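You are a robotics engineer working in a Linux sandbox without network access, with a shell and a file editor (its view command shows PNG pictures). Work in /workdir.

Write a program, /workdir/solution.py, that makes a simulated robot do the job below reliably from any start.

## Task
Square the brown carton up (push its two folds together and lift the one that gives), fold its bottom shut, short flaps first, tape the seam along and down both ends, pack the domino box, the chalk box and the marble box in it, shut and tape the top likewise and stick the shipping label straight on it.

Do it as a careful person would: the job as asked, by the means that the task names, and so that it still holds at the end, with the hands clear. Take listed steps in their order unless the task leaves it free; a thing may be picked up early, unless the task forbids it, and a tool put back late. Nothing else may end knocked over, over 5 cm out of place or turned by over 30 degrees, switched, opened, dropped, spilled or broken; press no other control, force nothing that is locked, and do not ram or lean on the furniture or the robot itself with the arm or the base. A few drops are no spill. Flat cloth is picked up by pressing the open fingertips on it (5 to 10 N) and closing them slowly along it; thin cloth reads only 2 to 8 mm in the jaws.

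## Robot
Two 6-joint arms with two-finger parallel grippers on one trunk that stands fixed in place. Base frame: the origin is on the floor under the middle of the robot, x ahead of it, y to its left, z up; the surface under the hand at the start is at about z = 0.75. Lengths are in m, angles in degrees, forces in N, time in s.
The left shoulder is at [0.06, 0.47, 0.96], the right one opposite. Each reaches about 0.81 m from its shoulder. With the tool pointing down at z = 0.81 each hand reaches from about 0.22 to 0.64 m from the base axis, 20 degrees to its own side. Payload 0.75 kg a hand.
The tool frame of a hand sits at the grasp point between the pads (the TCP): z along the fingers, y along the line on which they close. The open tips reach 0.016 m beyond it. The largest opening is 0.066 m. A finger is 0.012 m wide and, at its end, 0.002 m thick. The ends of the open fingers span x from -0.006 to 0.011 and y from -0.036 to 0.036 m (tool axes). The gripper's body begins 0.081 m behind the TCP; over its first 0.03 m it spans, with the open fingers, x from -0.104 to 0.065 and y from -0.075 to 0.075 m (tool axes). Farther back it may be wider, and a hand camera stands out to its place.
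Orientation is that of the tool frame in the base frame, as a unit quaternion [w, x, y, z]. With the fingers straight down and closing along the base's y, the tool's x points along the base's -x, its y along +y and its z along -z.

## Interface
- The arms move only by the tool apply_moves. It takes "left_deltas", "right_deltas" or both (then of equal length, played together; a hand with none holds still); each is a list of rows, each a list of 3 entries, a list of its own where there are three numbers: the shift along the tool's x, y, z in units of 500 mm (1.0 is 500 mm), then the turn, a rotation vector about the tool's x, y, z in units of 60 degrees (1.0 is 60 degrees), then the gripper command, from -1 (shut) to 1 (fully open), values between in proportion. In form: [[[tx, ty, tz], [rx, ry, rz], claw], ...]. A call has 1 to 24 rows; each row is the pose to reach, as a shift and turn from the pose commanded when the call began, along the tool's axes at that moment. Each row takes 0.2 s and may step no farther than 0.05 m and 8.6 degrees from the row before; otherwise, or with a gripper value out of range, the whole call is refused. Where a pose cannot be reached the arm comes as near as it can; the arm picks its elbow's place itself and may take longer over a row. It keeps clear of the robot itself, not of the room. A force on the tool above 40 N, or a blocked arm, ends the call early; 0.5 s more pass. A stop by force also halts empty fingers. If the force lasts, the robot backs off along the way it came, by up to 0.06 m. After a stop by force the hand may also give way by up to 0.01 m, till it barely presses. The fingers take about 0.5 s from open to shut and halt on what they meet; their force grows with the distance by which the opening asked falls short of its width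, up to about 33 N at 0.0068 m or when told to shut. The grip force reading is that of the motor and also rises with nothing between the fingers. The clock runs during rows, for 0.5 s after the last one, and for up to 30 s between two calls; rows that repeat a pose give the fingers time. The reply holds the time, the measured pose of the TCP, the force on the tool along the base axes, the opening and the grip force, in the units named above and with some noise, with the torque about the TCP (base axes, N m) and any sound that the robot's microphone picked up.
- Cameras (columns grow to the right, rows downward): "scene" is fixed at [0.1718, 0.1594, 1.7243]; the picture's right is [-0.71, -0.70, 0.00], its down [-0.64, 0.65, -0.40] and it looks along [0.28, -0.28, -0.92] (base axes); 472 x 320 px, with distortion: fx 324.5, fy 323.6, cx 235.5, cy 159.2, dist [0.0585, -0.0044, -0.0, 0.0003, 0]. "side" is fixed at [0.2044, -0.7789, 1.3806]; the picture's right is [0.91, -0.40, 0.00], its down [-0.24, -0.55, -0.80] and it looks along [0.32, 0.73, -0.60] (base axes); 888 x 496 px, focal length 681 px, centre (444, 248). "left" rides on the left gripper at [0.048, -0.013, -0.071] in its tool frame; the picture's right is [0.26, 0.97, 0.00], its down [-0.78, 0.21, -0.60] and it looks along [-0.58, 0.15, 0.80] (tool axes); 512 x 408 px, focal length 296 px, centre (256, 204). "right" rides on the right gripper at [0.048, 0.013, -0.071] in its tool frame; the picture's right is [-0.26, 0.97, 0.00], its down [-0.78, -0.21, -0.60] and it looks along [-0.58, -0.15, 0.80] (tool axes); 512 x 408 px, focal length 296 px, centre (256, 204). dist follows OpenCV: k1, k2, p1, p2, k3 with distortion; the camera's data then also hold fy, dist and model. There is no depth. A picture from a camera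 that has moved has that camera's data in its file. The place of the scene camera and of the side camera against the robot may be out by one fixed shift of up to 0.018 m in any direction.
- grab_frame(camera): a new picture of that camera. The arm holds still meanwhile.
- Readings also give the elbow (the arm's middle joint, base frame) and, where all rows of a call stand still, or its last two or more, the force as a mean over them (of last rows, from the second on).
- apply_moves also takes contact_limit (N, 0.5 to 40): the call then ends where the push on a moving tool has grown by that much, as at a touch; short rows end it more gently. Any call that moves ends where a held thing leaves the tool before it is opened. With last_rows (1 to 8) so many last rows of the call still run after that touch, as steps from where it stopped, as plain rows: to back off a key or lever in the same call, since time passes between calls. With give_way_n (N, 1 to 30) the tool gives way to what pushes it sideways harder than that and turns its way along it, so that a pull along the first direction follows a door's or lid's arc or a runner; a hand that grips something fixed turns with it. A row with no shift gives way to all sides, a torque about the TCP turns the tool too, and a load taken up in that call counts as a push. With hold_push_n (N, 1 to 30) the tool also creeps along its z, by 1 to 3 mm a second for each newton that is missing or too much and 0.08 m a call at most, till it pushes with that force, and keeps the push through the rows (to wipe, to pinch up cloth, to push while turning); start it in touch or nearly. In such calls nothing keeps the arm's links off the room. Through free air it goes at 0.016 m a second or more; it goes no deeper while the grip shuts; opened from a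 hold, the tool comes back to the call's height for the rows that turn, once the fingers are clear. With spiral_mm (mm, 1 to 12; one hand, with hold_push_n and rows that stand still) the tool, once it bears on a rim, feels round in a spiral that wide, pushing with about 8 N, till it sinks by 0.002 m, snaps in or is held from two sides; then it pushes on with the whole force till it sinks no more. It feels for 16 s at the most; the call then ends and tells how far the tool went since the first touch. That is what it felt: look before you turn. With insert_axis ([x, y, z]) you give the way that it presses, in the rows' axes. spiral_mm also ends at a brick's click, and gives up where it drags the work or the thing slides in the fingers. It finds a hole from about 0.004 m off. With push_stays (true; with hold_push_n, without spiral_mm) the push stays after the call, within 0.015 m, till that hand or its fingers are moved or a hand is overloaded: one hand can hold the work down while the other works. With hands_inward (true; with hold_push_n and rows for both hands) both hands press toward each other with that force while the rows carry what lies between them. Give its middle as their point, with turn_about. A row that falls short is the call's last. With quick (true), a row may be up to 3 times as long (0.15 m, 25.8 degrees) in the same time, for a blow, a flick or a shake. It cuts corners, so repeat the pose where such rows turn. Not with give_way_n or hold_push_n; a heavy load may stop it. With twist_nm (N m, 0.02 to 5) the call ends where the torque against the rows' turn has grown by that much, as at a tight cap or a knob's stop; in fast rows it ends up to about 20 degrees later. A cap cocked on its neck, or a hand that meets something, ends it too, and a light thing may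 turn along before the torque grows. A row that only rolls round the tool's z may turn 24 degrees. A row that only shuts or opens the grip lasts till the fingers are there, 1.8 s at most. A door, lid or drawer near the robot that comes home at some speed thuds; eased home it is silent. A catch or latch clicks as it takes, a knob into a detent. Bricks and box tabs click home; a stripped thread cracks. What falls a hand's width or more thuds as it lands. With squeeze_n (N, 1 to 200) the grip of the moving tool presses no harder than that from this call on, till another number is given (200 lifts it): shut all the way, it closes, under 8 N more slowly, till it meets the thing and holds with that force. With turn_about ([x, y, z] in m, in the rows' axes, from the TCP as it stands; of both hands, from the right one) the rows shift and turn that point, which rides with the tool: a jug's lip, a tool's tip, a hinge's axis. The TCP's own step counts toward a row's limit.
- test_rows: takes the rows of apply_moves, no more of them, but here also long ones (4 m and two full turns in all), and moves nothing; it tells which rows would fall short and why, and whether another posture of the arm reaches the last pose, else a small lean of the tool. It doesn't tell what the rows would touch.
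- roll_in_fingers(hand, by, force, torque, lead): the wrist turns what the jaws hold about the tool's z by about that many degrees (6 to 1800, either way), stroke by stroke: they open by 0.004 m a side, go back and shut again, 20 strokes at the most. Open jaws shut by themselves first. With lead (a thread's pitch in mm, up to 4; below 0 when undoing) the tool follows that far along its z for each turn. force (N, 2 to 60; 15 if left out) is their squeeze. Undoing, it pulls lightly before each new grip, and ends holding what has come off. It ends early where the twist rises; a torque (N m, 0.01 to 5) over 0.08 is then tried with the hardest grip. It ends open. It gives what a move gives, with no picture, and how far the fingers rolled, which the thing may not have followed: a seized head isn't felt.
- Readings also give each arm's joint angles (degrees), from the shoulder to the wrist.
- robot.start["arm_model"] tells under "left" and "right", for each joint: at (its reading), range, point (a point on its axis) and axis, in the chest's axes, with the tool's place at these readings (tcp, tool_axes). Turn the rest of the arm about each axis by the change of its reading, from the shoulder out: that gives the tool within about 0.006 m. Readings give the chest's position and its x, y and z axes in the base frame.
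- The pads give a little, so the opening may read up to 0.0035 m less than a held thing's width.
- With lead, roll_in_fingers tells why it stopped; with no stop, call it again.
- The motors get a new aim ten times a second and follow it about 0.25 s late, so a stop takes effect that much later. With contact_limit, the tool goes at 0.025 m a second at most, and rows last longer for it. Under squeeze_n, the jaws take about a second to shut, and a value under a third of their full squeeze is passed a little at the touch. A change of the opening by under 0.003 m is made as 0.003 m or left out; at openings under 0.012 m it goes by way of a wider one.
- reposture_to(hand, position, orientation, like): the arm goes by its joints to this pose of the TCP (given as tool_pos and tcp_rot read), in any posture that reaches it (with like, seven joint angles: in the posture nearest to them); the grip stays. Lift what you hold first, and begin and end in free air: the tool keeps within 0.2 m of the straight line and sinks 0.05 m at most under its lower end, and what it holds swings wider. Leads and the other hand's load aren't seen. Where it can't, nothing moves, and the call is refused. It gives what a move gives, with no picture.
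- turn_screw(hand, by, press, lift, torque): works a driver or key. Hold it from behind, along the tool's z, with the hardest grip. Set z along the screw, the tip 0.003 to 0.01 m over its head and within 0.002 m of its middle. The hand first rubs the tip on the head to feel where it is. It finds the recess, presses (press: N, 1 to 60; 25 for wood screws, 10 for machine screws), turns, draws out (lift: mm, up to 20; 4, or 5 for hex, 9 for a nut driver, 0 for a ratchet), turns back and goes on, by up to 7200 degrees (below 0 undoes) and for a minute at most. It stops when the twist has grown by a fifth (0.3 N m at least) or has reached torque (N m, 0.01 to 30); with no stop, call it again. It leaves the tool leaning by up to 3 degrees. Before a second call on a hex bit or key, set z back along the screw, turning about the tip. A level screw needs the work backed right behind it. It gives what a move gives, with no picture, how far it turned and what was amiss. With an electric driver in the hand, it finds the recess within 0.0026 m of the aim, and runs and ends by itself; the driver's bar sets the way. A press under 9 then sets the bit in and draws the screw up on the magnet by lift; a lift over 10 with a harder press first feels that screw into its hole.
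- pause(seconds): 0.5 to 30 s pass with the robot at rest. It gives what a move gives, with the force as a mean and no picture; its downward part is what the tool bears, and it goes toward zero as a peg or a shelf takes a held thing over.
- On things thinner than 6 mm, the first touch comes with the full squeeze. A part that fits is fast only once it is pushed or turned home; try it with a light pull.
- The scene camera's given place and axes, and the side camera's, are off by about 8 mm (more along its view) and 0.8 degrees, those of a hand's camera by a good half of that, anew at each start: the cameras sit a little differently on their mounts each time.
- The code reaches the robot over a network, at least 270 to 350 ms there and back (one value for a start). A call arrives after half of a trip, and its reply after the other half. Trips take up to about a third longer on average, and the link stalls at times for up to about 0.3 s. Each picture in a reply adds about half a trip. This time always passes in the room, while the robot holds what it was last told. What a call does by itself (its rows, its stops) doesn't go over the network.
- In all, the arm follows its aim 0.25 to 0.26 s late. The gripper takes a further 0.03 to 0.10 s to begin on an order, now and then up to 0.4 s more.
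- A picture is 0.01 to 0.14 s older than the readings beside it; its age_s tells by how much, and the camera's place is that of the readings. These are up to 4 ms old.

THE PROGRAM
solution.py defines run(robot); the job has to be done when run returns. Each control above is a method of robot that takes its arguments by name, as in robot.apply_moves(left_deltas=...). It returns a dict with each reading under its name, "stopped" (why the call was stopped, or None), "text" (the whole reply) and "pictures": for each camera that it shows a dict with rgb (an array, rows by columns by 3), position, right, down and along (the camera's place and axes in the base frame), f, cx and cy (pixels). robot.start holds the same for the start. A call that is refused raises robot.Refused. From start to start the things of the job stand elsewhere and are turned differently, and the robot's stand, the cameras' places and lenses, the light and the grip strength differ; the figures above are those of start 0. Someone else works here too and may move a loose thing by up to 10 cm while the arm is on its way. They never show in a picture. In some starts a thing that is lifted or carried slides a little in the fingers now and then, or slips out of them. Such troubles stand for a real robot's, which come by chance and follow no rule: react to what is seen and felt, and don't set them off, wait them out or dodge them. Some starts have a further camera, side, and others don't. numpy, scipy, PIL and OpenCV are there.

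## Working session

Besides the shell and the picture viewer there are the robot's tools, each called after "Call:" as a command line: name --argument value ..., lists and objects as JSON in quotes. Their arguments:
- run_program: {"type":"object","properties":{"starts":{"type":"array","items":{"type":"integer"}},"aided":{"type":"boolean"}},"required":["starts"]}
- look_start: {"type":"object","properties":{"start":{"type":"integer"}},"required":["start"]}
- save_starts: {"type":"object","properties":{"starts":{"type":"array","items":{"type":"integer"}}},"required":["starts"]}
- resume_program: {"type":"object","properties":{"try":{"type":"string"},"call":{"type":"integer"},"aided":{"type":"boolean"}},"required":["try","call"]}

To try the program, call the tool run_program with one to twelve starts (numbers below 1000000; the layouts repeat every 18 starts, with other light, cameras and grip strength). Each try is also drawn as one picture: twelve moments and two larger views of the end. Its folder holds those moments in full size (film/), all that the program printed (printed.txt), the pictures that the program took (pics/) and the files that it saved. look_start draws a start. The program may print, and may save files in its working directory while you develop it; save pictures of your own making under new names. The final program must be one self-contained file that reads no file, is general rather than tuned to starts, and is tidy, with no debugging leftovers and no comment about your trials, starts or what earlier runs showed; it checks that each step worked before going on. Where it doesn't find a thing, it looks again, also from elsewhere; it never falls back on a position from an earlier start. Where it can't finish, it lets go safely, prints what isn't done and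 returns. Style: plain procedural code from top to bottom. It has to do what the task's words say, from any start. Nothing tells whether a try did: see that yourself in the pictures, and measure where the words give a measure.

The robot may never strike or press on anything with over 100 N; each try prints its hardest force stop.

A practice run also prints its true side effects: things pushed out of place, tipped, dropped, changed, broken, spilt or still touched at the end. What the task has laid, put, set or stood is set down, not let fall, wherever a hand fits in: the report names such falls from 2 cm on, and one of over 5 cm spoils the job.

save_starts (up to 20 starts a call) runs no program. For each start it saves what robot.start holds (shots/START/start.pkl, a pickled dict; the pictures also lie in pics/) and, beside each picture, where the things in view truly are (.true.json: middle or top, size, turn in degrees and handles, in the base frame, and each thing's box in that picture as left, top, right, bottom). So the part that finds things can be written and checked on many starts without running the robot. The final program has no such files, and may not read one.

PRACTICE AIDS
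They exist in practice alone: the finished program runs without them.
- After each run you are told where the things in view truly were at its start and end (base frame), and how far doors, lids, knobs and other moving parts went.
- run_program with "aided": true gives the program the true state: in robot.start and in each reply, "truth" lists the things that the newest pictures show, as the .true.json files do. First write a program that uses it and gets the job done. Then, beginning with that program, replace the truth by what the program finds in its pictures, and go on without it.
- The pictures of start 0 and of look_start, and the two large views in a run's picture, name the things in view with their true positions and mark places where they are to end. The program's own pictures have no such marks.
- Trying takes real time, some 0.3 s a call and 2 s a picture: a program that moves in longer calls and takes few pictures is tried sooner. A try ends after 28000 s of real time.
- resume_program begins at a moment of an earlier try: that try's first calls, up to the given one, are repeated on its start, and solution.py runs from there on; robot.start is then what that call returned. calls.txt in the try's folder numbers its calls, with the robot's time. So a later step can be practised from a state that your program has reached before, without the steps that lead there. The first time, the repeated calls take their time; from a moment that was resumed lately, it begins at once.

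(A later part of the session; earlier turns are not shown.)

```bash
cd /workdir && cat src/a_base.py src/g_square.py
```

```text
from itertools import groupby, product

import cv2
import numpy as np
from scipy.sparse.csgraph import dijkstra
from scipy.spatial.distance import cdist
from scipy.spatial.transform import Rotation

HANDS = ('left', 'right')
X, Y, Z = np.eye(3)
S = {}          # what is known: the robot, its last readings, its calibration, the things


class Failed(Exception):
    """A step of the job that could not be done."""


def check(condition, complaint):
    if not condition:
        raise Failed(complaint)


# ---------------------------------------------------------------- geometry

def sind(a):
    return np.sin(np.radians(a))


def cosd(a):
    return np.cos(np.radians(a))


def norm(v):
    return float(np.linalg.norm(v))


def unit(v):
    return np.asarray(v, float) / norm(v)


def ramp(x, a, b):
    """Goes from 0 at a to 1 at b."""
    return np.clip((x - a) / (b - a), 0, 1)


def wrap(a, period=360):
    return (a + period / 2) % period - period / 2


def heading(a):
    return np.array([cosd(a), sind(a), 0.0])


def yaw_of(v):
    return float(np.degrees(np.arctan2(v[1], v[0])))


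def turn(degrees):
    """Rotation matrix of a rotation vector in degrees."""
    return cv2.Rodrigues(np.radians(np.array(degrees, float)))[0]


def turn_of(R):
    return np.degrees(Rotation.from_matrix(R).as_rotvec())


def axes_zy(z, y):
    """Tool axes with the fingers along z, closing as near along y as can be."""
    z = unit(z)
    y = unit(y - z * np.dot(y, z))
    return np.column_stack([np.cross(y, z), y, z])


def axes_zx(z, x):
    z = unit(z)
    x = unit(x - z * np.dot(x, z))
    return np.column_stack([x, np.cross(z, x), z])


def placed(point, R, offset):
    """The tool pose that brings the tool's point `offset` to `point`."""
    return point - R @ np.asarray(offset, float), R


def shifted(target, by):
    """A pose with its grip, shifted and without any push."""
    return (target[0] + by, *target[1:3])


def backed(target, far, width=0.04):
    """A pose drawn back along the fingers, with these open."""
    return target[0] - target[1][:, 2] * far, target[1], claw(width)


# ---------------------------------------------------------------- the arms

LIMITS = np.array([[-175, 175], [-104, 70], [2, 178], [-175, 175], [-105, 126], [-175, 175]], float)
STIFFNESS = np.array([3.7, 3.7, 3.7, 0.9, 1.7, 0.18])      # N m for a degree
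UPPER, FORE, HAND, BEND = 0.30594, 0.3, 0.1997, 11.31
SIDE = {'left': -1, 'right': 1}
OTHER = {'left': 'right', 'right': 'left'}
TIP = 0.016


def about_z(a):
    c, s = cosd(a), sind(a)
    return np.array([[c, -s, 0], [s, c, 0], [0, 0, 1.0]])


def about_y(a):
    c, s = cosd(a), sind(a)
    return np.array([[c, 0, s], [0, 1.0, 0], [-s, 0, c]])


def shoulder(hand):
    return np.array([0.06, -SIDE[hand] * 0.47, 0.96])


def links(hand, q):
    """Elbow, wrist, TCP and tool axes at the joint angles q."""
    s = SIDE[hand]
    A = about_z(s * q[0])
    B = A @ about_y(q[1] + q[2])
    R = B @ about_z(s * q[3]) @ about_y(q[4]) @ about_z(s * q[5])
    elbow = shoulder(hand) + A @ about_y(q[1] + BEND)[:, 2] * UPPER
    wrist = elbow + B[:, 2] * FORE
    return elbow, wrist, wrist + R[:, 2] * HAND, R


def forward(hand, q):
    return links(hand, q)[2:]


def inverse(hand, p, R, near=None, margin=0.0):
    """Joint angles for a tool pose, in the posture nearest to `near`; None if there are none."""
    s = SIDE[hand]
    d = p - R[:, 2] * HAND - shoulder(hand)
    reach = norm(d)
    if not 0.1 < reach < UPPER + FORE - 0.002 - margin * 0.002:
        return None
    azimuth = yaw_of(d)
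    down = np.degrees(np.arccos(d[2] / reach))
    q2 = down - BEND - np.degrees(np.arccos((UPPER ** 2 + reach ** 2 - FORE ** 2) / (2 * UPPER * reach)))
    pitch = down + np.degrees(np.arccos((FORE ** 2 + reach ** 2 - UPPER ** 2) / (2 * FORE * reach)))
    W = (about_z(azimuth) @ about_y(pitch)).T @ R
    found = []
    for f in (1, -1):
        q = np.array([s * azimuth, q2, pitch - q2, s * yaw_of(f * W[:, 2]),
                      f * np.degrees(np.arccos(np.clip(W[2, 2], -1, 1))), s * yaw_of([-f * W[2, 0], f * W[2, 1]])])
        if (q >= LIMITS[:, 0] + margin).all() and (q <= LIMITS[:, 1] - margin).all():
            found.append(q)
    near = np.array([30, 0, 90, 0, 90, 0]) if near is None else near
    return min(found, key=lambda q: np.abs(q - near).sum()) if found else None


def read_pose(hand):
    w, x, y, z = S['read'][hand + '_tcp_rot']
    return np.array(S['read'][hand + '_tool_pos']), Rotation.from_quat([x, y, z, w]).as_matrix()


def read_joints(hand):
    coarse = np.delete(S['read'][hand + '_joint angles'], 2)
    fine = inverse(hand, *read_pose(hand), near=coarse)
    return coarse if fine is None or np.abs(fine - coarse).max() > 0.5 else fine


def joints(hand):
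    """The true joint angles: the readings plus their calibrated offsets."""
    return read_joints(hand) + S[hand]['offset']


def pose(hand):
    return forward(hand, joints(hand))


def aim(hand):
    """What the hand was last told: position, axes, grip and push."""
    return (*forward(hand, S[hand]['aim']), S[hand]['grip'], S[hand]['push'])


def gap(hand):
    return S['read'][hand + '_finger_gap']


def claw(width):
    return float(np.clip(2 * width / 0.066 - 1, -1, 1))


def call(name, **arguments):
    reply = getattr(S['robot'], name)(**arguments)
    if 'time' in reply:
        S['read'] = reply
        S['heard'] += ''.join(line for line in reply['text'].split('\n') if line.startswith('heard'))
    return reply


def trailing(hand, q, way):
    """How far the soft joints stay behind their command when they move in the senses `way`."""
    elbow, wrist, tcp, _ = links(hand, q)
    out = heading(SIDE[hand] * q[0])
    load = 9.81 * np.dot(0.85 * elbow + 0.99 * wrist + 0.36 * tcp - 2.2 * shoulder(hand), out)
    friction = np.array([0.17, 0.1 + 0.16 * load, 0.32, 0.23, 0.29, 0.23]) * S[hand]['friction']
    return friction * way + np.array([0, -0.06 - 0.17 * load, -0.5, 0.05, 0.12, 0])


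def yielding(hand, q, forces):
    """How far the soft joints give way where the hand exerts forces: a list of (force, its point in tool axes)."""
    elbow, wrist, tcp, R = links(hand, q)
    s = SIDE[hand]
    across, fore = about_z(s * q[0])[:, 1], unit(wrist - elbow)
    axes = np.array([s * Z, across, across, s * fore, turn(fore * s * q[3]) @ across, s * R[:, 2]])
    origins = np.array([shoulder(hand), shoulder(hand), elbow, wrist, wrist, wrist])
    return sum((axes * np.cross(tcp + R @ point - origins, force)).sum(1) for force, point in forces) / STIFFNESS


def reposture(hand, q, command):
    """Have the robot take an arm to the joint angles q, at which its tool reads as `command`."""
    call('reposture_to', hand=hand, position=command[0].tolist(), like=np.insert(q - S[hand]['offset'], 2, 0).tolist(),
         orientation=np.roll(Rotation.from_matrix(command[1]).as_quat(), 1).tolist())
    S[hand].update(command=command, aim=q, way=np.zeros(6), push=np.zeros(3))


def sync(hand):
    """Command the pose where the arm stands, so that the commanded pose is known exactly."""
    try:
        reposture(hand, joints(hand), read_pose(hand))
    except S['robot'].Refused:
        S[hand].update(command=read_pose(hand), aim=joints(hand), way=np.zeros(6), push=np.zeros(3))


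def rows_of(hand, commands):
    p0, R0 = S[hand]['command']
    return [[(R0.T @ (p - p0) / 0.5).tolist(), (turn_of(R0.T @ R) / 60).tolist(), float(g)] for p, R, g in commands]


def empty(hand):
    """Note that a hand holds nothing and pushes with its fingertips."""
    S[hand].update(point=np.array([0, 0, TIP]), weight=(np.zeros(3), np.zeros(3)), load=None)


def play(tracks, **options):
    """Run lists of (true joint angles, grip, push) for one or both arms. False if the robot stopped early."""
    commands = {hand: [] for hand in tracks}
    last = {hand: S[hand]['command'] for hand in tracks}
    for hand in tracks:
        S[hand]['aim'] = joints(hand)
    for k in range(max(len(track) for track in tracks.values())):
        goal, parts = {}, 1
        for hand, track in tracks.items():
            q, grip, push = track[min(k, len(track) - 1)]
            arm = S[hand]
            arm['way'] = np.clip(arm['way'] + (q - arm['aim']) / 0.25, -1, 1)
            arm.update(aim=q, grip=grip, push=push)
            given = yielding(hand, q, [(push, arm['point']), arm['weight']])
            p, R = forward(hand, q - arm['offset'] + trailing(hand, q, arm['way']) + given)
            goal[hand] = p, turn_of(last[hand][1].T @ R)
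            parts = max(parts, int(norm(p - last[hand][0]) / 0.049) + 1, int(norm(goal[hand][1]) / 8.4) + 1)
        for hand, (p, spin) in goal.items():
            p0, R0 = last[hand]
            commands[hand] += [(p0 + (p - p0) * i / parts, R0 @ turn(spin * i / parts), S[hand]['grip'])
                               for i in range(1, parts + 1)]
            last[hand] = commands[hand][-1][:2]
    for k in range(0, len(commands[hand]), 24):
        reply = call('apply_moves', **{h + '_deltas': rows_of(h, c[k:k + 24]) for h, c in commands.items()}, **options)
        for hand in tracks:
            S[hand]['command'] = commands[hand][k:k + 24][-1][:2]
        if reply['stopped'] or 'out of reach' in reply['text']:
            pressing = {h: [(S[h]['aim'], S[h]['grip'], S[h]['push'])] for h in HANDS if h not in tracks and S[h]['push'].any()}
            for hand in HANDS:
                sync(hand)
            if pressing:
                play(pressing)
            return False
    return True


def track_of(hand, poses):
    """Joint angles, grip and push along a list of (position, axes[, grip[, push]])."""
    q, grip, track = S[hand]['aim'], S[hand]['grip'], []
    for target in poses:
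        q, before = inverse(hand, target[0], target[1], near=q), q
        if q is None or (track and np.abs(q - before).max() > 60):
            raise Failed(f'the {hand} hand cannot reach {np.round(target[0], 3)}')
        grip = target[2] if len(target) > 2 else grip
        track.append((q, grip, target[3] if len(target) > 3 else np.zeros(3)))
    return track


def follow(hold=0, left=None, right=None, **options):
    """Move along lists of poses, one for each row."""
    lists = {hand: poses for hand, poses in zip(HANDS, (left, right)) if poses}
    return play({hand: track_of(hand, poses + poses[-1:] * hold) for hand, poses in lists.items()}, **options)


def between(a, b, count):
    """Poses from a to b. The grip is b's from the first; a push grows or fades on the way."""
    spin = turn_of(a[1].T @ b[1])
    pushes = [end[3] if len(end) > 3 else np.zeros(3) for end in (a, b)]
    return [(a[0] + (b[0] - a[0]) * f, a[1] @ turn(spin * f), *b[2:3],
             *([pushes[0] + (pushes[1] - pushes[0]) * f] if len(b) > 2 else [])) for f in np.arange(1, count + 1) / count]


def rows_needed(a, b, step):
    return int(max(norm(b[0] - a[0]) / step, norm(turn_of(a[1].T @ b[1])) / min(7, step * 250))) + 1


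def move(left=None, right=None, step=0.035, **options):
    """Move one or both tools in a straight line to (position, axes[, grip])."""
    goals = {hand: goal for hand, goal in zip(HANDS, (left, right)) if goal is not None}
    count = max(rows_needed(aim(hand), goal, step) for hand, goal in goals.items())
    return follow(**{hand: between(aim(hand), goal, count) for hand, goal in goals.items()}, **options)


def shift(hand, by, push=None, **options):
    p, R, grip, _ = aim(hand)
    return move(**{hand: (p + by, R, grip, np.zeros(3) if push is None else push)}, **options)


def sweep(poses_at, a, b, step, **options):
    """Move along the poses that a function gives by hand, for values from a to b."""
    poses = [poses_at(value) for value in np.linspace(a, b, int(abs(b - a) / step + 0.99) + 1)[1:]]
    return follow(**{hand: [both[hand] for both in poses] for hand in poses[0]}, **options)


def move_exactly(step=0.004, **goals):
    """Move to poses in free air and make up for what the arms fall short. Gives that extra way by hand."""
    extra = {hand: np.zeros(3) for hand in goals}
    for _ in range(3):
        move(**{hand: shifted(goal, extra[hand]) for hand, goal in goals.items()}, step=step, hold=1)
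        misses = {hand: goal[0] - pose(hand)[0] for hand, goal in goals.items()}
        if max(map(norm, misses.values())) < 0.0012:
            break
        extra = {hand: np.clip(extra[hand] + 0.7 * misses[hand], -0.006, 0.006) for hand in goals}
    return extra


def set_grip(hand, grip, hold=2, **options):
    return play({hand: [(S[hand]['aim'], grip, S[hand]['push'])] * (1 + hold)}, **options)


def joint_track(hand, way, grip, step):
    """Rows that lead by the joints through a list of joint angles."""
    track, grip = [], S[hand]['grip'] if grip is None else grip
    for a, b in zip([S[hand]['aim'], *way], way):
        poses = [forward(hand, q) for q in np.linspace(a, b, 11)]
        count = 10 * max(max(norm(m[0] - n[0]) / step, norm(turn_of(m[1].T @ n[1])) / (190 * step))
                         for m, n in zip(poses, poses[1:]))
        count = int(max(count, np.abs(b - a).max() / 12)) + 1
        track += [(q, grip, np.zeros(3)) for q in np.linspace(a, b, count + 1)[1:]]
    return track


def swing_joints(hand, way, grip=None, step=0.04):
    """Move by the joints through a list of joint angles. Rows cannot turn the wrist over, so the robot does that."""
    for flipped, part in groupby(way, lambda q: q[4] < 0):
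        part = list(part)
        if flipped != (S[hand]['aim'][4] < 0):
            try:
                reposture(hand, part[0], forward(hand, part[0] - S[hand]['offset']))
            except S['robot'].Refused:
                return False
        if not play({hand: joint_track(hand, part, grip, step)}):
            return False
    return True


def carry(hand, poses):
    """Move along poses with something in the hand, going on after a stop. False if it has been lost."""
    for _ in range(3):
        if follow(**{hand: poses}, hold=1) or gap(hand) < 0.001:
            break
        poses = poses[int(np.argmin([rows_needed(aim(hand), target, 0.004) for target in poses])):]
    return gap(hand) >= 0.001


# ---------------------------------------------------------------- squaring the carton up

CORNER = {'left': np.array([-0.003, 0, TIP]), 'right': np.array([0.008, 0, TIP])}      # the tips' edges that face each other


def work_spot():
    """Where the carton is worked on: clear of the robot's base, and on the table in front of the stand."""
    return np.array([max(0.395, S['things']['stand'][0] - 0.335), -0.16, S['table']])


def lying(foot, yaw, angle):
    """The place of the carton that lies on the long wall whose middle is at `foot`."""
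    middle = foot - heading(yaw) * WIDE * cosd(angle) + Z * (CARD + WIDE * sind(angle))
    return np.r_[middle, yaw, 0, 90, angle, np.zeros(8)]


def foot_of(x):
    return np.r_[(x[:3] + heading(x[YAW]) * WIDE * cosd(x[SHEAR]))[:2], S['table']]


def tip_axes(u, lean, slant, spin):
    """The axes of the left hand that leans away from the fold, slants along it and is spun about its fingers."""
    return turn(u * -slant) @ axes_zx(-Z * cosd(lean) - u * sind(lean), u) @ about_z(spin)


def lean_for(slant, spin, height):
    """The lean at which the foremost corner of the left tip is this high, when the tip stands on the table."""
    def miss(lean):
        corners = np.array(list(product((-0.003, 0.008), (-0.002, 0.002), [0]))) @ tip_axes(X, lean, slant, spin).T
        return abs(corners[corners[:, 0] < corners[:, 0].min() + 0.0002, 2].mean() - corners[:, 2].min() - height)
    return min(range(8, 31), key=miss)


def on_fold(hand, foot, yaw, angle, grasp, out=0.0, up=0.0, force=0.0):
    """A hand's pose on its fold of the lying carton. The left one presses along the table, the right one toward it.

    At first the left tip stands on the table and meets the fold between its layers, while the right one leans over it."""
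    u, (aside, lean, slant, spin) = heading(yaw), grasp
    foot = foot - np.cross(u, Z) * aside
    if hand == 'left':
        R = tip_axes(u, lean + (47 - lean) * ramp(angle, 45, 84), slant * ramp(angle, 84, 45), spin * ramp(angle, 70, 35))
        point = foot + u * (LONG + out + 0.002 * ramp(angle, 40, 70)) + Z * (0.0026 + 0.003 * ramp(angle, 24, 34) + 0.005 * ramp(angle, 45, 84) + up)
        return (*placed(point, R, CORNER[hand]), -1.0, -u * force - Z * 4 * ramp(angle, 30, 20) * (up == 0))
    part, wall = ramp(angle, 30, 70), Z * sind(angle) - u * cosd(angle)
    lean = 8 + 20 * part
    point = foot - u * (LONG + out + 0.009 * part) + wall * 2 * WIDE + Z * (0.001 * part - 0.001 + up)
    push = force * unit(u * LONG - wall * WIDE) - wall * force * ramp(angle, 60, 82) * ramp(angle, 160, 100)
    return (*placed(point, axes_zx(-u * sind(lean) - Z * cosd(lean), u), CORNER[hand]), claw(0.03), push)


def opening(x, angle, plan, **how):
    """Both hands' poses while the carton opens and is steered to the plan's goal, where it lies across the table."""
    goal, grasp = plan
    part = ramp(angle, max(x[SHEAR], 30), 80)
    yaw = x[YAW] + part * (90 - x[YAW])
    fold = (1 - part) * (foot_of(x) + heading(x[YAW]) * (LONG + 0.005)) + part * (goal + Y * LONG)
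    return {hand: on_fold(hand, fold - heading(yaw) * LONG, yaw, angle, grasp, **how) for hand in HANDS}


def ready(x, plan, up):
    """Both hands' poses beside the folds."""
    return dict(left=opening(x, x[SHEAR], plan, up=up)['left'], right=opening(x, x[SHEAR], plan, up=up - 0.002, out=0.019)['right'])


def plan_opening(x, height):
    """Where to take the carton and how to set the left hand on it; and the arms' first joint angles."""
    boxes, best = room('carton', 'table'), (np.inf, None, None)
    grasps = [(aside, lean_for(slant, spin, height), slant, spin)
              for slant, spin in product((0, 12, 24, 36), (0, 15, -15, 30, -30)) for aside in (0, 0.025, -0.025)]
    goals = [np.array([work_spot()[0] + far, (x[1] + work_spot()[1]) / 2 + aside, S['table']])
             for far in (0.025, -0.005) for aside in (0, 0.025, -0.025, 0.05, -0.05)]
    for goal in goals:
        bent = model_of('carton')(lying(goal, 90, 135))[0].mean(1)
        crowded = 6 * ramp(clearance((bent, 0), boxes), 0.03, -0.01) ** 2 + 8 * norm(goal - goals[0])
        for grasp in grasps:
            price, plan = crowded + np.abs(np.subtract(grasp, [0, 15, 0, 0])) @ [16, 0.05, 0.02, 0.04], (goal, grasp)
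            if price < best[0]:
                poses = [ready(x, plan, up) for up in (0.07, 0)]
                poses += [opening(x, angle, plan) for angle in (30, 45, 60, 72, 84)]
                rated = {'left': rate('left', [both['left'] for both in poses], boxes, 0.012),
                         'right': rate('right', [both['right'] for both in poses + [opening(x, 120, plan)]], boxes, 0.012)}
                best = min(best, (price + rated['left'][0] + rated['right'][0], plan, rated), key=lambda entry: entry[0])
    check(best[1], 'the hands cannot get at the folds of the carton')
    return best[1], {hand: way[0] for hand, (_, way) in best[2].items()}


def fold_distance(angle):
    return 2 * norm(X * LONG + heading(angle) * WIDE)


def tip_distance():
    left, right = (pose(hand)[0] + pose(hand)[1] @ CORNER[hand] for hand in HANDS)
    return norm(left - right)


def folds_give(x, plan):
    """Push the folds together and lift the right one a little. Whether they then come closer, as the walls part."""
    first = x[SHEAR]
    for angle, force in ((2.6, 1), (4, 6), (6, 10), (7, 14), (8, 18)):
        move(**opening(x, max(angle, first), plan, force=force), step=0.003, hold=1)
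        if not -0.005 < tip_distance() - fold_distance(max(angle, first)) < 0.016:
            return False
    spare = tip_distance() - fold_distance(max(8, first))
    for angle, force in ((15, 18), (22, 15), (28, 14)):
        move(**opening(x, max(angle, first), plan, force=force), step=0.003, hold=1)
        if not -0.009 < tip_distance() - fold_distance(max(angle, first)) - spare < 0.0035:
            return False
    return True


def open_carton(height):
    """Push the folds together, lift the right one and take it on past square."""
    for _ in range(3):
        x = S['things']['carton']
        plan, first = plan_opening(x, height)
        for hand in HANDS:
            travel(hand, first[hand], ready(x, plan, 0)[hand][2])
        if still_there('carton', HANDS):
            break
    x = S['things']['carton']
    move(**ready(x, plan, 0.012), step=0.02)
    move(**ready(x, plan, 0), step=0.003, hold=1)
    if not folds_give(x, plan):
        move(**opening(x, x[SHEAR], plan, force=3), step=0.008)
        move(**opening(x, x[SHEAR], plan, out=0.008, up=0.005), step=0.006)
        move(**ready(x, plan, 0.07))
        return
    sweep(lambda angle: opening(x, angle, plan, force=14 - 8 * ramp(angle, 35, 80)), max(28, x[SHEAR]), 84, 3, hold=1)
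    S['things']['carton'] = lying(plan[0], 90, 76)
    shift('left', Y * 0.012 + Z * 0.02, step=0.008)
    shift('left', Y * 0.07 + Z * 0.17)

    def bent(angle, force=7.5, **how):
        return dict(right=on_fold('right', plan[0], 90, angle, plan[1], force=force, **how))

    sweep(bent, 84, 120, 4, hold=1)
    call('pause', seconds=4)
    sweep(lambda a: bent(a, 6 * ramp(a, 75, 120), up=0.012 * ramp(a, 110, 80), out=0.012 * ramp(a, 95, 65)), 120, 60, 5)
    shift('right', Z * 0.07)


def on_top_fold(x, angle, sense, force=0.0, out=0.0, up=0.0):
    """The right hand astride the upper fold of the lying carton: one tip on its top, the other on its right wall."""
    u, high = heading(x[YAW]), 2 * WIDE * sind(angle) + CARD - 0.0125
    point = foot_of(x) - u * (LONG + CARD / sind(angle) + high * cosd(angle) / sind(angle) + out) + Z * (CARD + high + up)
    push = force * (u * 0.3 * ramp(angle, x[SHEAR], 100) * ramp(angle, 135, 105) - Z * np.interp(angle, (70, 92), (0.4, 1)))
    return (*placed(point, axes_zy(u * sind(18) - Z * cosd(18), u * sense), (0.0025, -0.02 * sense, TIP)), claw(0.04), push)


def overbend(goal):
    """Bend the walls on past square and hold them there, so that they spring back to square."""
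    def poses_of(sense):
        x = S['things']['carton']
        return [on_top_fold(x, x[SHEAR], sense, 0, 0.012, 0.06)] + [on_top_fold(x, angle, sense) for angle in (x[SHEAR], 110, goal)]

    sense = reach_for('carton', 'right', lambda: [(0, 1), (0, -1)], poses_of)
    x = S['things']['carton']
    move(right=on_top_fold(x, x[SHEAR], sense, 0, 0.012, 0.008), step=0.02)
    move(right=on_top_fold(x, x[SHEAR], sense, 0, 0.006), step=0.004)
    sweep(lambda angle: dict(right=on_top_fold(x, angle, sense, 8 * ramp(angle, x[SHEAR] - 6, x[SHEAR] + 10))), x[SHEAR], goal, 3.5, hold=1)
    call('pause', seconds=8)
    sweep(lambda angle: dict(right=on_top_fold(x, angle, sense, 6 * ramp(angle, goal - 35, goal), 0.008 * ramp(angle, 105, 90),
                                               0.006 * ramp(angle, 115, 95))), goal, 88, 4)
    shift('right', Z * 0.06)
    S['things']['carton'] = lying(foot_of(x), x[YAW], 90)


def square_up():
    heights, goal = [0.003, 0.0026, 0.0034, 0.003, 0.0022, 0.0038], 138
    for _ in range(9):
        if S['things']['carton'][SHEAR] < 62:
            check(heights, 'the carton stays flat')
            open_carton(heights.pop(0))
        else:
            overbend(goal)
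            goal += 3
        x = S['things']['carton']
        see_carton(shear=True, guesses=[lying(foot_of(x), x[YAW], angle) for angle in (2, 20, 40, 60, 76, 90, 104)])
        x = S['things']['carton']
        if x[SHEAR] > 84:
            return
        S['things']['carton'] = lying(foot_of(x), x[YAW], x[SHEAR] if x[SHEAR] > 8 else 2)
    raise Failed('the carton does not come square')
```

```bash
cd /workdir && cat src/c_room.py src/e_things.py src/f_look.py
```

```text
# ---------------------------------------------------------------- room to move

def block(centre, size, R=np.eye(3)):
    return np.array(centre, float), R, np.array(size, float) / 2


def outline(low, high, spacing=0.022):
    """Points along the edges of a box."""
    lines = [np.linspace(a, b, int(abs(b - a) / spacing) + 2) for a, b in zip(low, high)]
    grid = np.stack(np.meshgrid(*lines, indexing='ij'), -1).reshape(-1, 3)
    return grid[((grid == np.array(low)) | (grid == np.array(high))).sum(1) >= 2]


TRUNK = [block([-0.07, 0, 0.80], [0.5, 1.4, 0.06]), block([0, 0, 1.3], [0.07, 0.07, 1.0])]
HOUSING = np.vstack([outline([-0.017, -0.075, -0.097], [0.017, 0.075, -0.078]),
                     outline([0.02, -0.03, -0.092], [0.068, 0.03, -0.068]),
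                     outline([-0.104, -0.026, -0.14], [-0.035, 0.026, -0.09]),
                     outline([-0.035, -0.028, -0.24], [0.028, 0.028, -0.1], 0.035)])
FINGER = np.array([[x, y, z] for z, xs, ys in ((0.016, (-0.003, 0.008), (0.002,)), (-0.003, (-0.01, 0.013), (0, 0.01)),
                                               (-0.022, (-0.018, 0.019), (0, 0.018)), (-0.04, (-0.025, 0.025), (0.005, 0.025)),
                                               (-0.06, (-0.025, 0.025), (0.005, 0.03))) for x in xs for y in ys])
FINGER_ROOT = np.array([[-0.03, 0.0, -0.085], [-0.03, 0.05, -0.085], [0.02, 0.04, -0.05]])
PARKED = {'left': np.array([25.0, -25, 125, 0, 75, 20]), 'right': np.array([25.0, -25, 125, 0, 75, 20])}


def gripper_points(width):
    finger = FINGER + [0, width / 2, 0]
    return np.vstack([finger, finger * [1, -1, 1], HOUSING])


def body(hand, q, grip=None):
    """Points on a hand, its forearm and what it holds, with a radius for each."""
    elbow, wrist, p, R = links(hand, q)
    points = gripper_points(gap(hand) if grip is None else (grip + 1) * 0.033)
    points = p + (points if S[hand]['load'] is None else np.vstack([points, S[hand]['load']])) @ R.T
    return np.vstack([points, np.linspace(wrist, elbow, 9)]), np.r_[np.zeros(len(points)), np.full(9, 0.045)]


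def room(*without):
    """The blocks of everything known to stand around."""
    boxes = TRUNK + [block([0.7, 0, S['table'] - 0.05], [1.2, 2, 0.1])] * ('table' not in without)
    return boxes + [box for name in S['things'] if name not in without for box in shape_at(name)[1]]


def clearance(solid, boxes):
    """The smallest distance of a body from the blocks; below zero where it is in one."""
    centres, axes, halves = map(np.array, zip(*boxes))
    d = np.abs((solid[0] - centres[:, None]) @ axes) - halves[:, None]
    return float((np.linalg.norm(np.maximum(d, 0), axis=-1) + np.minimum(d.max(-1), 0) - solid[1]).min())


def apart(a, b):
    return float((cdist(a[0], b[0]) - a[1][:, None] - b[1]).min())


def joint_way(hand, poses, first):
    """Joint angles along the poses, beginning in the posture nearest to `first`; None where there is no such way."""
    way, q = [], first
    for target in poses:
        q = inverse(hand, target[0], target[1], near=q, margin=4)
        if q is None or (way and np.abs(q - way[-1]).max() > 110):
            return None
        way.append(q)
    return np.array(way)


def ease(way):
    """Degrees that a way keeps from the joints' ends and from a straight wrist or elbow."""
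    return float(min((way - LIMITS[:, 0]).min(), (LIMITS[:, 1] - way).min(), np.abs(way[:, 4]).min() - 12,
                     way[:, 2].min() - 25))


def postures(hand, poses):
    """The ways along the poses with the wrist bent either way."""
    ways = {bend: joint_way(hand, poses, np.array([0, 0, 0, 0, 900 * bend, 0])) for bend in (1, -1)}
    return [way for bend, way in ways.items() if way is not None and (bend * way[:, 4] > 12).all()]


def effort(a, b):
    """About the seconds that it takes from one set of joint angles to another."""
    return np.linalg.norm((a - b) * [1.4, 1.4, 1.2, 0.7, 0.9, 0.7], axis=-1) / 40


def rate(hand, poses, boxes, wanted=0.02):
    """The best posture for a list of poses: what speaks against it (infinite if it cannot be done), and its joint angles."""
    best = np.inf, None
    for way in postures(hand, poses):
        free = min(clearance(body(hand, q, target[2] if len(target) > 2 else None), boxes) for q, target in zip(way, poses))
        cost = (4 * ramp(ease(way), 16, -8) ** 2 + 6 * max(0, 1 - free / wanted) ** 2 + 0.04 * effort(way[0], S[hand]['aim'])
                + 0.2 * (way[0, 4] * S[hand]['aim'][4] < 0))
        if free > 0 and cost < best[0]:
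            best = cost, way
    return best


def choose(hand, options, poses_of, boxes, wanted=0.02):
    """Out of (cost, option) pairs the option whose poses suit the arm best, with its joint angles."""
    best = np.inf, None, None
    for price, option in sorted(options, key=lambda pair: pair[0]):
        if price < best[0]:
            cost, way = rate(hand, poses_of(option), boxes, wanted)
            best = min(best, (price + cost, option, way), key=lambda entry: entry[0])
    if best[2] is None:
        raise Failed(f'the {hand} arm has no room or no reach')
    return best[1:]


def route(hand, goal, grip):
    """Joint angles to pass on a free way to the goal; None if there is none. The wrist flips only by itself."""
    start, boxes, other = S[hand]['aim'], room(), body(OTHER[hand], joints(OTHER[hand]))

    def free(q):
        solid = body(hand, q, grip)
        return min(clearance(solid, boxes), apart(solid, other) - 0.01)

    def passable(a, b):
        return all(free(q) > min(0.03, *(room_there + 0.05 * effort(q, end) for end, room_there in ends)) - 0.004
                   for q in np.linspace(a, b, int(effort(a, b) * 14) + 2))

    ends, nodes, flips = [(q, free(q)) for q in (start, goal)], [start, goal], []
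    if start[4] * goal[4] > 0 and passable(start, goal):
        return [goal]
    for q in (start, goal):
        p, R = forward(hand, q)
        nodes += [inverse(hand, p + by * far, R, q, 6) for by in (Z, -R[:, 2], Z - R[:, 2]) for far in (0.05, 0.11)]
    nodes = nodes[:2] + [q for q in nodes[2:] if q is not None and abs(q[4]) > 16]
    random = np.random.default_rng(0)
    for k in range(500):
        q = start + (goal - start) * random.uniform() + random.normal([0, -15, 5, 0, 0, 0], 12 + k / 15)
        q = np.clip(q, LIMITS[:, 0] + 12, LIMITS[:, 1] - 12)
        q[4] = 18 if start[4] * goal[4] < 0 and k % 2 else q[4]
        if len(nodes) < 120 and abs(q[4]) >= 18 and q[2] > 35 and free(q) > 0.04:
            flips += [len(nodes)] if q[4] == 18 else []
            nodes += [q, q * [1, 1, 1, 1, -1, 1]] if q[4] == 18 else [q]
    nodes = np.array(nodes)
    cost = np.where(nodes[:, None, 4] * nodes[:, 4] > 0, effort(nodes[:, None], nodes) + 0.3, 0)
    for k in flips:
        cost[k, k + 1] = cost[k + 1, k] = 1
    passed = set()
    for _ in range(600):
        before, path = dijkstra(cost, indices=0, return_predecessors=True)[1], [1]
        if before[1] < 0:
            return None
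        while path[0]:
            path.insert(0, before[path[0]])
        for a, b in zip(path, path[1:]):
            if (a, b) not in passed and not passable(nodes[a], nodes[b]):
                cost[a, b] = cost[b, a] = 0
                break
            passed.add((a, b))
        else:
            return list(nodes[path[1:]])


def travel(hand, goal, grip=None):
    """Take an arm to the joint angles `goal`, clear of everything known. An idle other arm may have to give way."""
    other = OTHER[hand]
    for _ in range(3):
        way = route(hand, goal, grip)
        if way is None and not S[other]['push'].any() and S[other]['load'] is None:
            swing_joints(other, route(other, PARKED[other], None) or [])
            way = route(hand, goal, grip)
        check(way, f'the {hand} arm finds no free way')
        if swing_joints(hand, way, grip) and np.abs(joints(hand) - goal).max() < 12:
            return
        sync(hand)
    raise Failed(f'the {hand} arm is held up on its way')


def park(hand):
    travel(hand, PARKED[hand])


def make_room(hand, way):
    """Park the other arm if it stands near the way of this one."""
    other = body(OTHER[hand], joints(OTHER[hand]))
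    if min(apart(body(hand, q), other) for q in way) < 0.05:
        park(OTHER[hand])


# ---------------------------------------------------------------- the things of the job

BOARD = 0.006       # the thickness of the boards that things lie on
WOOD = 32           # the hue of the table and of card
ITEMS = {'domino box': (0.14, 0.05, 0.034), 'chalk box': (0.09, 0.054, 0.028), 'marble box': (0.055, 0.055, 0.045)}
LABEL = np.array([0.057, 0.038, 0.075])         # half its length, half its width, its height on the feeder
ROLL, ROLLER, HANDLE = np.array([[0, 0, 0.029], [0.104, -0.06, 0.029], [-0.127, -0.0255, 0.029]])      # on the lying gun


def rectangle(x0, x1, y0, y1, z):
    return line_edges((x0, y0, z), (x1, y0, z), (x1, y1, z), (x0, y1, z), (x0, y0, z))


SHAPES = {name: shape_of([block(Z * size[2] / 2, size)]) for name, size in ITEMS.items()}
SHAPES['label'] = (np.concatenate([rectangle(-LABEL[0], LABEL[0], -LABEL[1], LABEL[1], LABEL[2]),
                                   rectangle(-0.024, 0.082, -0.057, 0.057, 0.073)[::2]]
                                  + [line_edges((x, y * 0.039, 0.074), (x, y * 0.049, 0.074))
                                     for x in (-0.0325, -0.025) for y in (1, -1)]),
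                   [block([0.03, 0, 0.0365], [0.106, 0.116, 0.073]), block([-0.028, 0, 0.072], [0.058, 0.076, 0.002])])
SHAPES['gun'] = (np.concatenate([block_edges(block(HANDLE, [0.13, 0.0215, 0.027])), ring_edges(ROLL + Z * 0.023, 0.0545, 24),
                                 ring_edges(ROLL + Z * 0.023, 0.038, 20), ring_edges(ROLLER + Z * 0.023, 0.013, 8)]),
                 [block(HANDLE, [0.13, 0.0215, 0.027]), block(ROLLER - Z * 0.004, [0.026, 0.026, 0.05])]
                 + [block(ROLL - Z * 0.004, [0.1, 0.042, 0.05], about_z(a)) for a in (0, 45, 90, 135)])
SHAPES['stand'] = shape_of([block(about_y(30) @ [0.002, 0, 0.1535], [0.004, 0.425, 0.307], about_y(30))])
TOPS = {        # hue, height, patches of that hue, the turn after which these look alike, and after which the thing does
    'domino box': (124, 0.034, [(0, 0, 0.14, 0.05)], 180, 180),
    'chalk box': (214, 0.028, [(0, 0, 0.09, 0.054)], 180, 180),
    'marble box': (272, 0.045, [(0, 0, 0.055, 0.055)], 90, 90),
    'label': (None, LABEL[2], [(0, 0, 0.114, 0.076)], 180, 360),
    'gun': (0, 0.047, [(0, 0, 0.068, 0.068), (*HANDLE[:2], 0.13, 0.024)], 360, 360)}

# A thing's place is (x, y, z, yaw). The carton's goes on: pitch, roll, the angle between its walls, and the
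# angles of its flaps (near, far, left, right; upper end first), counted inward from straight.
YAW, PITCH, TILT, SHEAR, NEAR, FAR, LEFT, RIGHT = range(3, 11)
LONG, WIDE, HIGH, FLAP, CARD = 0.11, 0.075, 0.0505, 0.075, 0.0035        # the first three are halves


def carton_axes(x):
    return about_z(x[YAW]) @ about_y(x[PITCH]) @ turn(X * x[TILT])


def carton_blocks(x):
    """Four walls and eight flaps about the carton's middle, with x along the long walls and z along the folds."""
    side = heading(180 - x[SHEAR])
    out = np.cross(side, Z)
    walls, flaps = [], []
    for end in (1, -1):
        for middle, normal, half, high in ((-X * LONG, -out, WIDE, HIGH - CARD), (X * LONG, out, WIDE, HIGH - CARD),
                                           (side * WIDE, Y, LONG, HIGH), (-side * WIDE, -Y, LONG, HIGH)):
            middle, along, angle = middle + normal * CARD / 2, np.cross(Z, normal), x[NEAR + len(flaps)]
            way = end * Z * cosd(angle) - normal * sind(angle)
            flaps.append(block(middle + end * Z * high + way * FLAP / 2, [CARD, 2 * half - 0.003, FLAP],
                               np.column_stack([np.cross(along, way), along, way])))
            walls.append(block(middle, [CARD, 2 * half, 2 * high], np.column_stack([normal, along, Z])))
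    return walls[:4] + flaps


def model_of(name):
    """The function that gives a thing's shape from its place."""
    if name == 'carton':
        return lambda x: moved(shape_of(carton_blocks(x)), x[:3], carton_axes(x))
    return lambda x: moved(SHAPES[name], x[:3], about_z(x[YAW]))


def shape_at(name):
    return model_of(name)(S['things'][name])


def others_than(name):
    return [box for other in S['things'] if other != name for box in shape_at(other)[1]]


def best_fit(name, shots, guesses, steps):
    """The fit with most edge strength from several guesses: place, mean strength, total strength."""
    model, others = model_of(name), others_than(name)
    fits = [refine(best_shots(shots, model(guess), 6), model, guess, steps, others, (3, 1.6)) for guess in guesses]
    if not fits:
        return None, 0, 0
    x = max(fits, key=lambda fit: fit[1] * fit[2])[0]
    return refine(best_shots(shots, model(x), 6), model, x, steps, others, (1.6, 1.2, 0.9))


def locate(name, shots):
    """Find a box, the label or the gun in pictures. True, with its place noted, if it is there."""
    hue, top, patches, alike, same = TOPS[name]
    z = S['things'][name][2] if name in S['things'] else S['table'] + BOARD
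    model, guesses = model_of(name), []
    for x, y, yaw in colour_places(shots, hue, z + top, patches, range(0, alike, 10), 3):
        for guess in np.array([[x, y, z, yaw + more] for more in range(0, same, alike)]):
            guesses += edge_places(best_shots(shots, model(guess), 4), model, guess, guess[YAW] + np.arange(-24, 25, 4), 0.008, 2)
    x, strength, total = best_fit(name, shots, guesses, [0.001, 0.001, 0.0005, 0.8])
    if strength > 1.9 and total > 30:
        S['things'][name] = x
        return True
    return False


# ---------------------------------------------------------------- looking

def look(hand, points, far=0.3, lean=30, side=None):
    """A picture of points from about `far`, `lean` degrees from straight above them, if given toward `side`."""
    other, boxes, middle = body(OTHER[hand], joints(OTHER[hand])), room(), points.mean(0)
    mount_p, mount_R = S[hand]['mount']
    options = []
    for slant in range(0, 81, 16):
        for azimuth in range(0, 360 if slant else 1, 30):
            way = heading(azimuth) * sind(slant) + Z * cosd(slant)
            sight = np.linspace(middle + way * 0.1, middle + way * far, 8)
            price = ((slant - lean) / 30) ** 2 + (0 if side is None else 2 * (1 - heading(azimuth) @ side))
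            price += 3 * (apart((sight, np.zeros(8)), other) < 0.05) + 3 * (clearance((sight, 0), boxes) < 0.01)
            for roll, scale in product(range(0, 360, 30), (1, 0.8)):
                view = dict(S[hand]['view'], p=middle + way * far * scale, R=axes_zy(-way, heading(roll)) @ turn(X * -9))
                target = (*placed(view['p'], view['R'] @ mount_R.T, mount_p), 1.0)
                q = inverse(hand, *target[:2], near=S[hand]['aim'], margin=8)
                if q is not None and apart(body(hand, q, 1.0), other) > 0.05:
                    missed = 1 - sample(view['free'], project(view, points)).mean()
                    options.append((price + 6 * missed + 2 * (1 - scale) + 0.1 * effort(q, S[hand]['aim']), target))
    _, way = choose(hand, options, lambda target: [target], boxes, 0.04)
    travel(hand, way[0], 1.0)
    return still_picture(hand)


def points_of(name):
    return shape_at(name)[0][:, 0]


def still_picture(hand):
    """A picture once the arm has come to rest."""
    call('pause', seconds=0.5)
    return picture(hand)


def nearer_hand(points):
    return 'left' if points[:, 1].mean() > -0.05 else 'right'


def find(name):
    """Look for a box, the label or the gun: first where it was last seen, then all over the table."""
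    side = 1 - 2 * (name == 'gun')
    places = [points_of(name)] if name in S['things'] else []
    places += [np.array([[x, sign * y, S['table'] + 0.04]]) for sign in (side, -side)
               for x, y in ((0.45, 0.35), (0.45, 0.1), (0.3, 0.3), (0.45, 0.6), (0.6, 0.3))]
    shots = []
    for points in places:
        shots.append(look(nearer_hand(points), points, 0.33, 10))
        if locate(name, shots):
            shots.append(look(nearer_hand(points_of(name)), points_of(name), 0.28, 20))
            if locate(name, shots[-2:]):
                return
    raise Failed(f'the {name} was not found')


def find_large(name, shots, guess, yaws, steps, bare=0.0):
    """Find the flat carton or the stand by their edges, with more pictures if need be."""
    model = model_of(name)
    for hand in (*HANDS, None):
        places = edge_places(best_shots(shots, model(guess), 5), model, guess, yaws, 0.18, 5, bare)
        x, strength, total = best_fit(name, shots, places, steps)
        if strength > 0.8 and total > 150:
            S['things'][name] = x
            return
        if hand:
            shots = shots + [look(hand, model(guess)[0][::4, 0], 0.4)]
    raise Failed(f'the {name} was not found')


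def survey():
    """Calibrate the arms and find all things of the job, and the bare part of the table."""
    shots = calibrate()
    S['table'] += float(np.median([S['things'][name][2] - BOARD - S['table'] for name in TOPS if locate(name, shots)] or [0]))
    bare = cv2.morphologyEx((colour_map(shots, WOOD, S['table']) > 0.4).astype(np.uint8), cv2.MORPH_CLOSE, np.ones((3, 3)))
    S['bare'] = cv2.distanceTransform(bare, cv2.DIST_L2, 3) * CELL
    find_large('stand', shots, np.array([0.7, -0.15, S['table'], 0]), (-8, 0, 8), [0.001, 0.001, 0, 0.4])
    find_large('carton', shots, np.r_[0.42, -0.18, S['table'] + 0.006, 90, 0, 90, 2, np.zeros(8)], range(48, 136, 6),
               [0.001, 0.001, 0, 0.3] + [0] * 11, 0.085)
    for name in TOPS:
        if name not in S['things']:
            find(name)


def flap_angle(shots, x, k, angles):
    """The angle at which one flap of the carton agrees best with the pictures; in doubt the expected one."""
    steps, scores = [slopes(shot, 1.6) for shot in shots], []
    for angle in angles:
        blocks = moved((np.zeros(3), carton_blocks(np.r_[x[:k], angle, x[k + 1:]])), x[:3], carton_axes(x))[1]
        shape = block_edges(blocks[k - NEAR + 4]), blocks
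        found = [edge_strength(shot, step, project(shot, shape[0][in_sight(shot, shape)])) for shot, step in zip(shots, steps)]
        scores.append(sum((strength - 0.6 * seen).sum() for strength, seen in found))
    return angles[int(np.argmax(scores - 14 * ramp(np.abs(angles - x[k]), 3, 24)))]


def see_carton(hands=HANDS, flaps=(), shear=False, guesses=()):
    """Look at the carton and correct its place, the angles of the given flaps and, if asked, that of its walls."""
    model, x = model_of('carton'), S['things']['carton']
    points = points_of('carton')[::6]
    steps = np.r_[0.001, 0.001, 0.0004, 0.4, 0, 0, 0.6 * shear, [1.0 * (k in flaps) for k in range(NEAR, NEAR + 8)]]
    shots = [look(hand, points, 0.4, 32, unit([-0.3, -SIDE[hand], 0])) for hand in hands]
    for side in (-X, None, None):
        places = [x, *guesses] + edge_places(shots, model, x, x[YAW] + np.arange(-18, 19, 6), 0.12, 3)
        found = best_fit('carton', shots, places, steps)[0]
        for k in flaps:
            found[k] = flap_angle(shots, found, k, np.arange(-72, 112, 3))
        found, strength, total = refine(shots, model, found, steps, others_than('carton'), (1.6, 1.2, 0.9))
        if strength > 0.9 and total > 100:
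            S['things']['carton'] = found
            return shots
        shots.append(look(hands[len(shots) % len(hands)], points, 0.42, 10 * len(shots), side))
    raise Failed('the carton was not seen where it should be')


def still_there(name, hands):
    """Check from where the hands are that a thing has not moved, and correct its place. If it has, find it anew."""
    x, model, shots = S['things'][name], model_of(name), [still_picture(hand) for hand in hands]
    steps = np.r_[0.001, 0.001, 0, 0.4, np.zeros(len(x) - 4)]
    found, strength, _ = best_fit(name, shots, [x], steps)
    rival = best_fit(name, shots, edge_places(shots, model, x, x[YAW] + np.arange(-12, 13, 6), 0.1, 3), steps)[1]
    near = norm(found[:2] - x[:2]) < 0.008 and abs(found[YAW] - x[YAW]) < 5
    if near and strength > max(0.9 if name == 'carton' else 1.6, 0.85 * rival):
        S['things'][name] = found
        return True
    if name == 'carton':
        see_carton()
    else:
        find(name)
    return False


def approach(hand, options, poses_of):
    """Take a hand to the first pose of the option that suits its arm best; the earlier ones are preferred."""
    option, way = choose(hand, [(0.15 * k, option) for k, option in enumerate(options)], poses_of, room('carton'))
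    travel(hand, way[0], poses_of(option)[0][2])
    return option


def reach_for(name, hand, options, poses_of):
    """Take a hand to the first pose of the best (cost, option) pair that `options` gives, with the thing in its place."""
    for _ in range(4):
        option, way = choose(hand, options(), poses_of, room(name))
        make_room(hand, way)
        travel(hand, way[0], poses_of(option)[0][2])
        if still_there(name, [hand]):
            break
    return option
```

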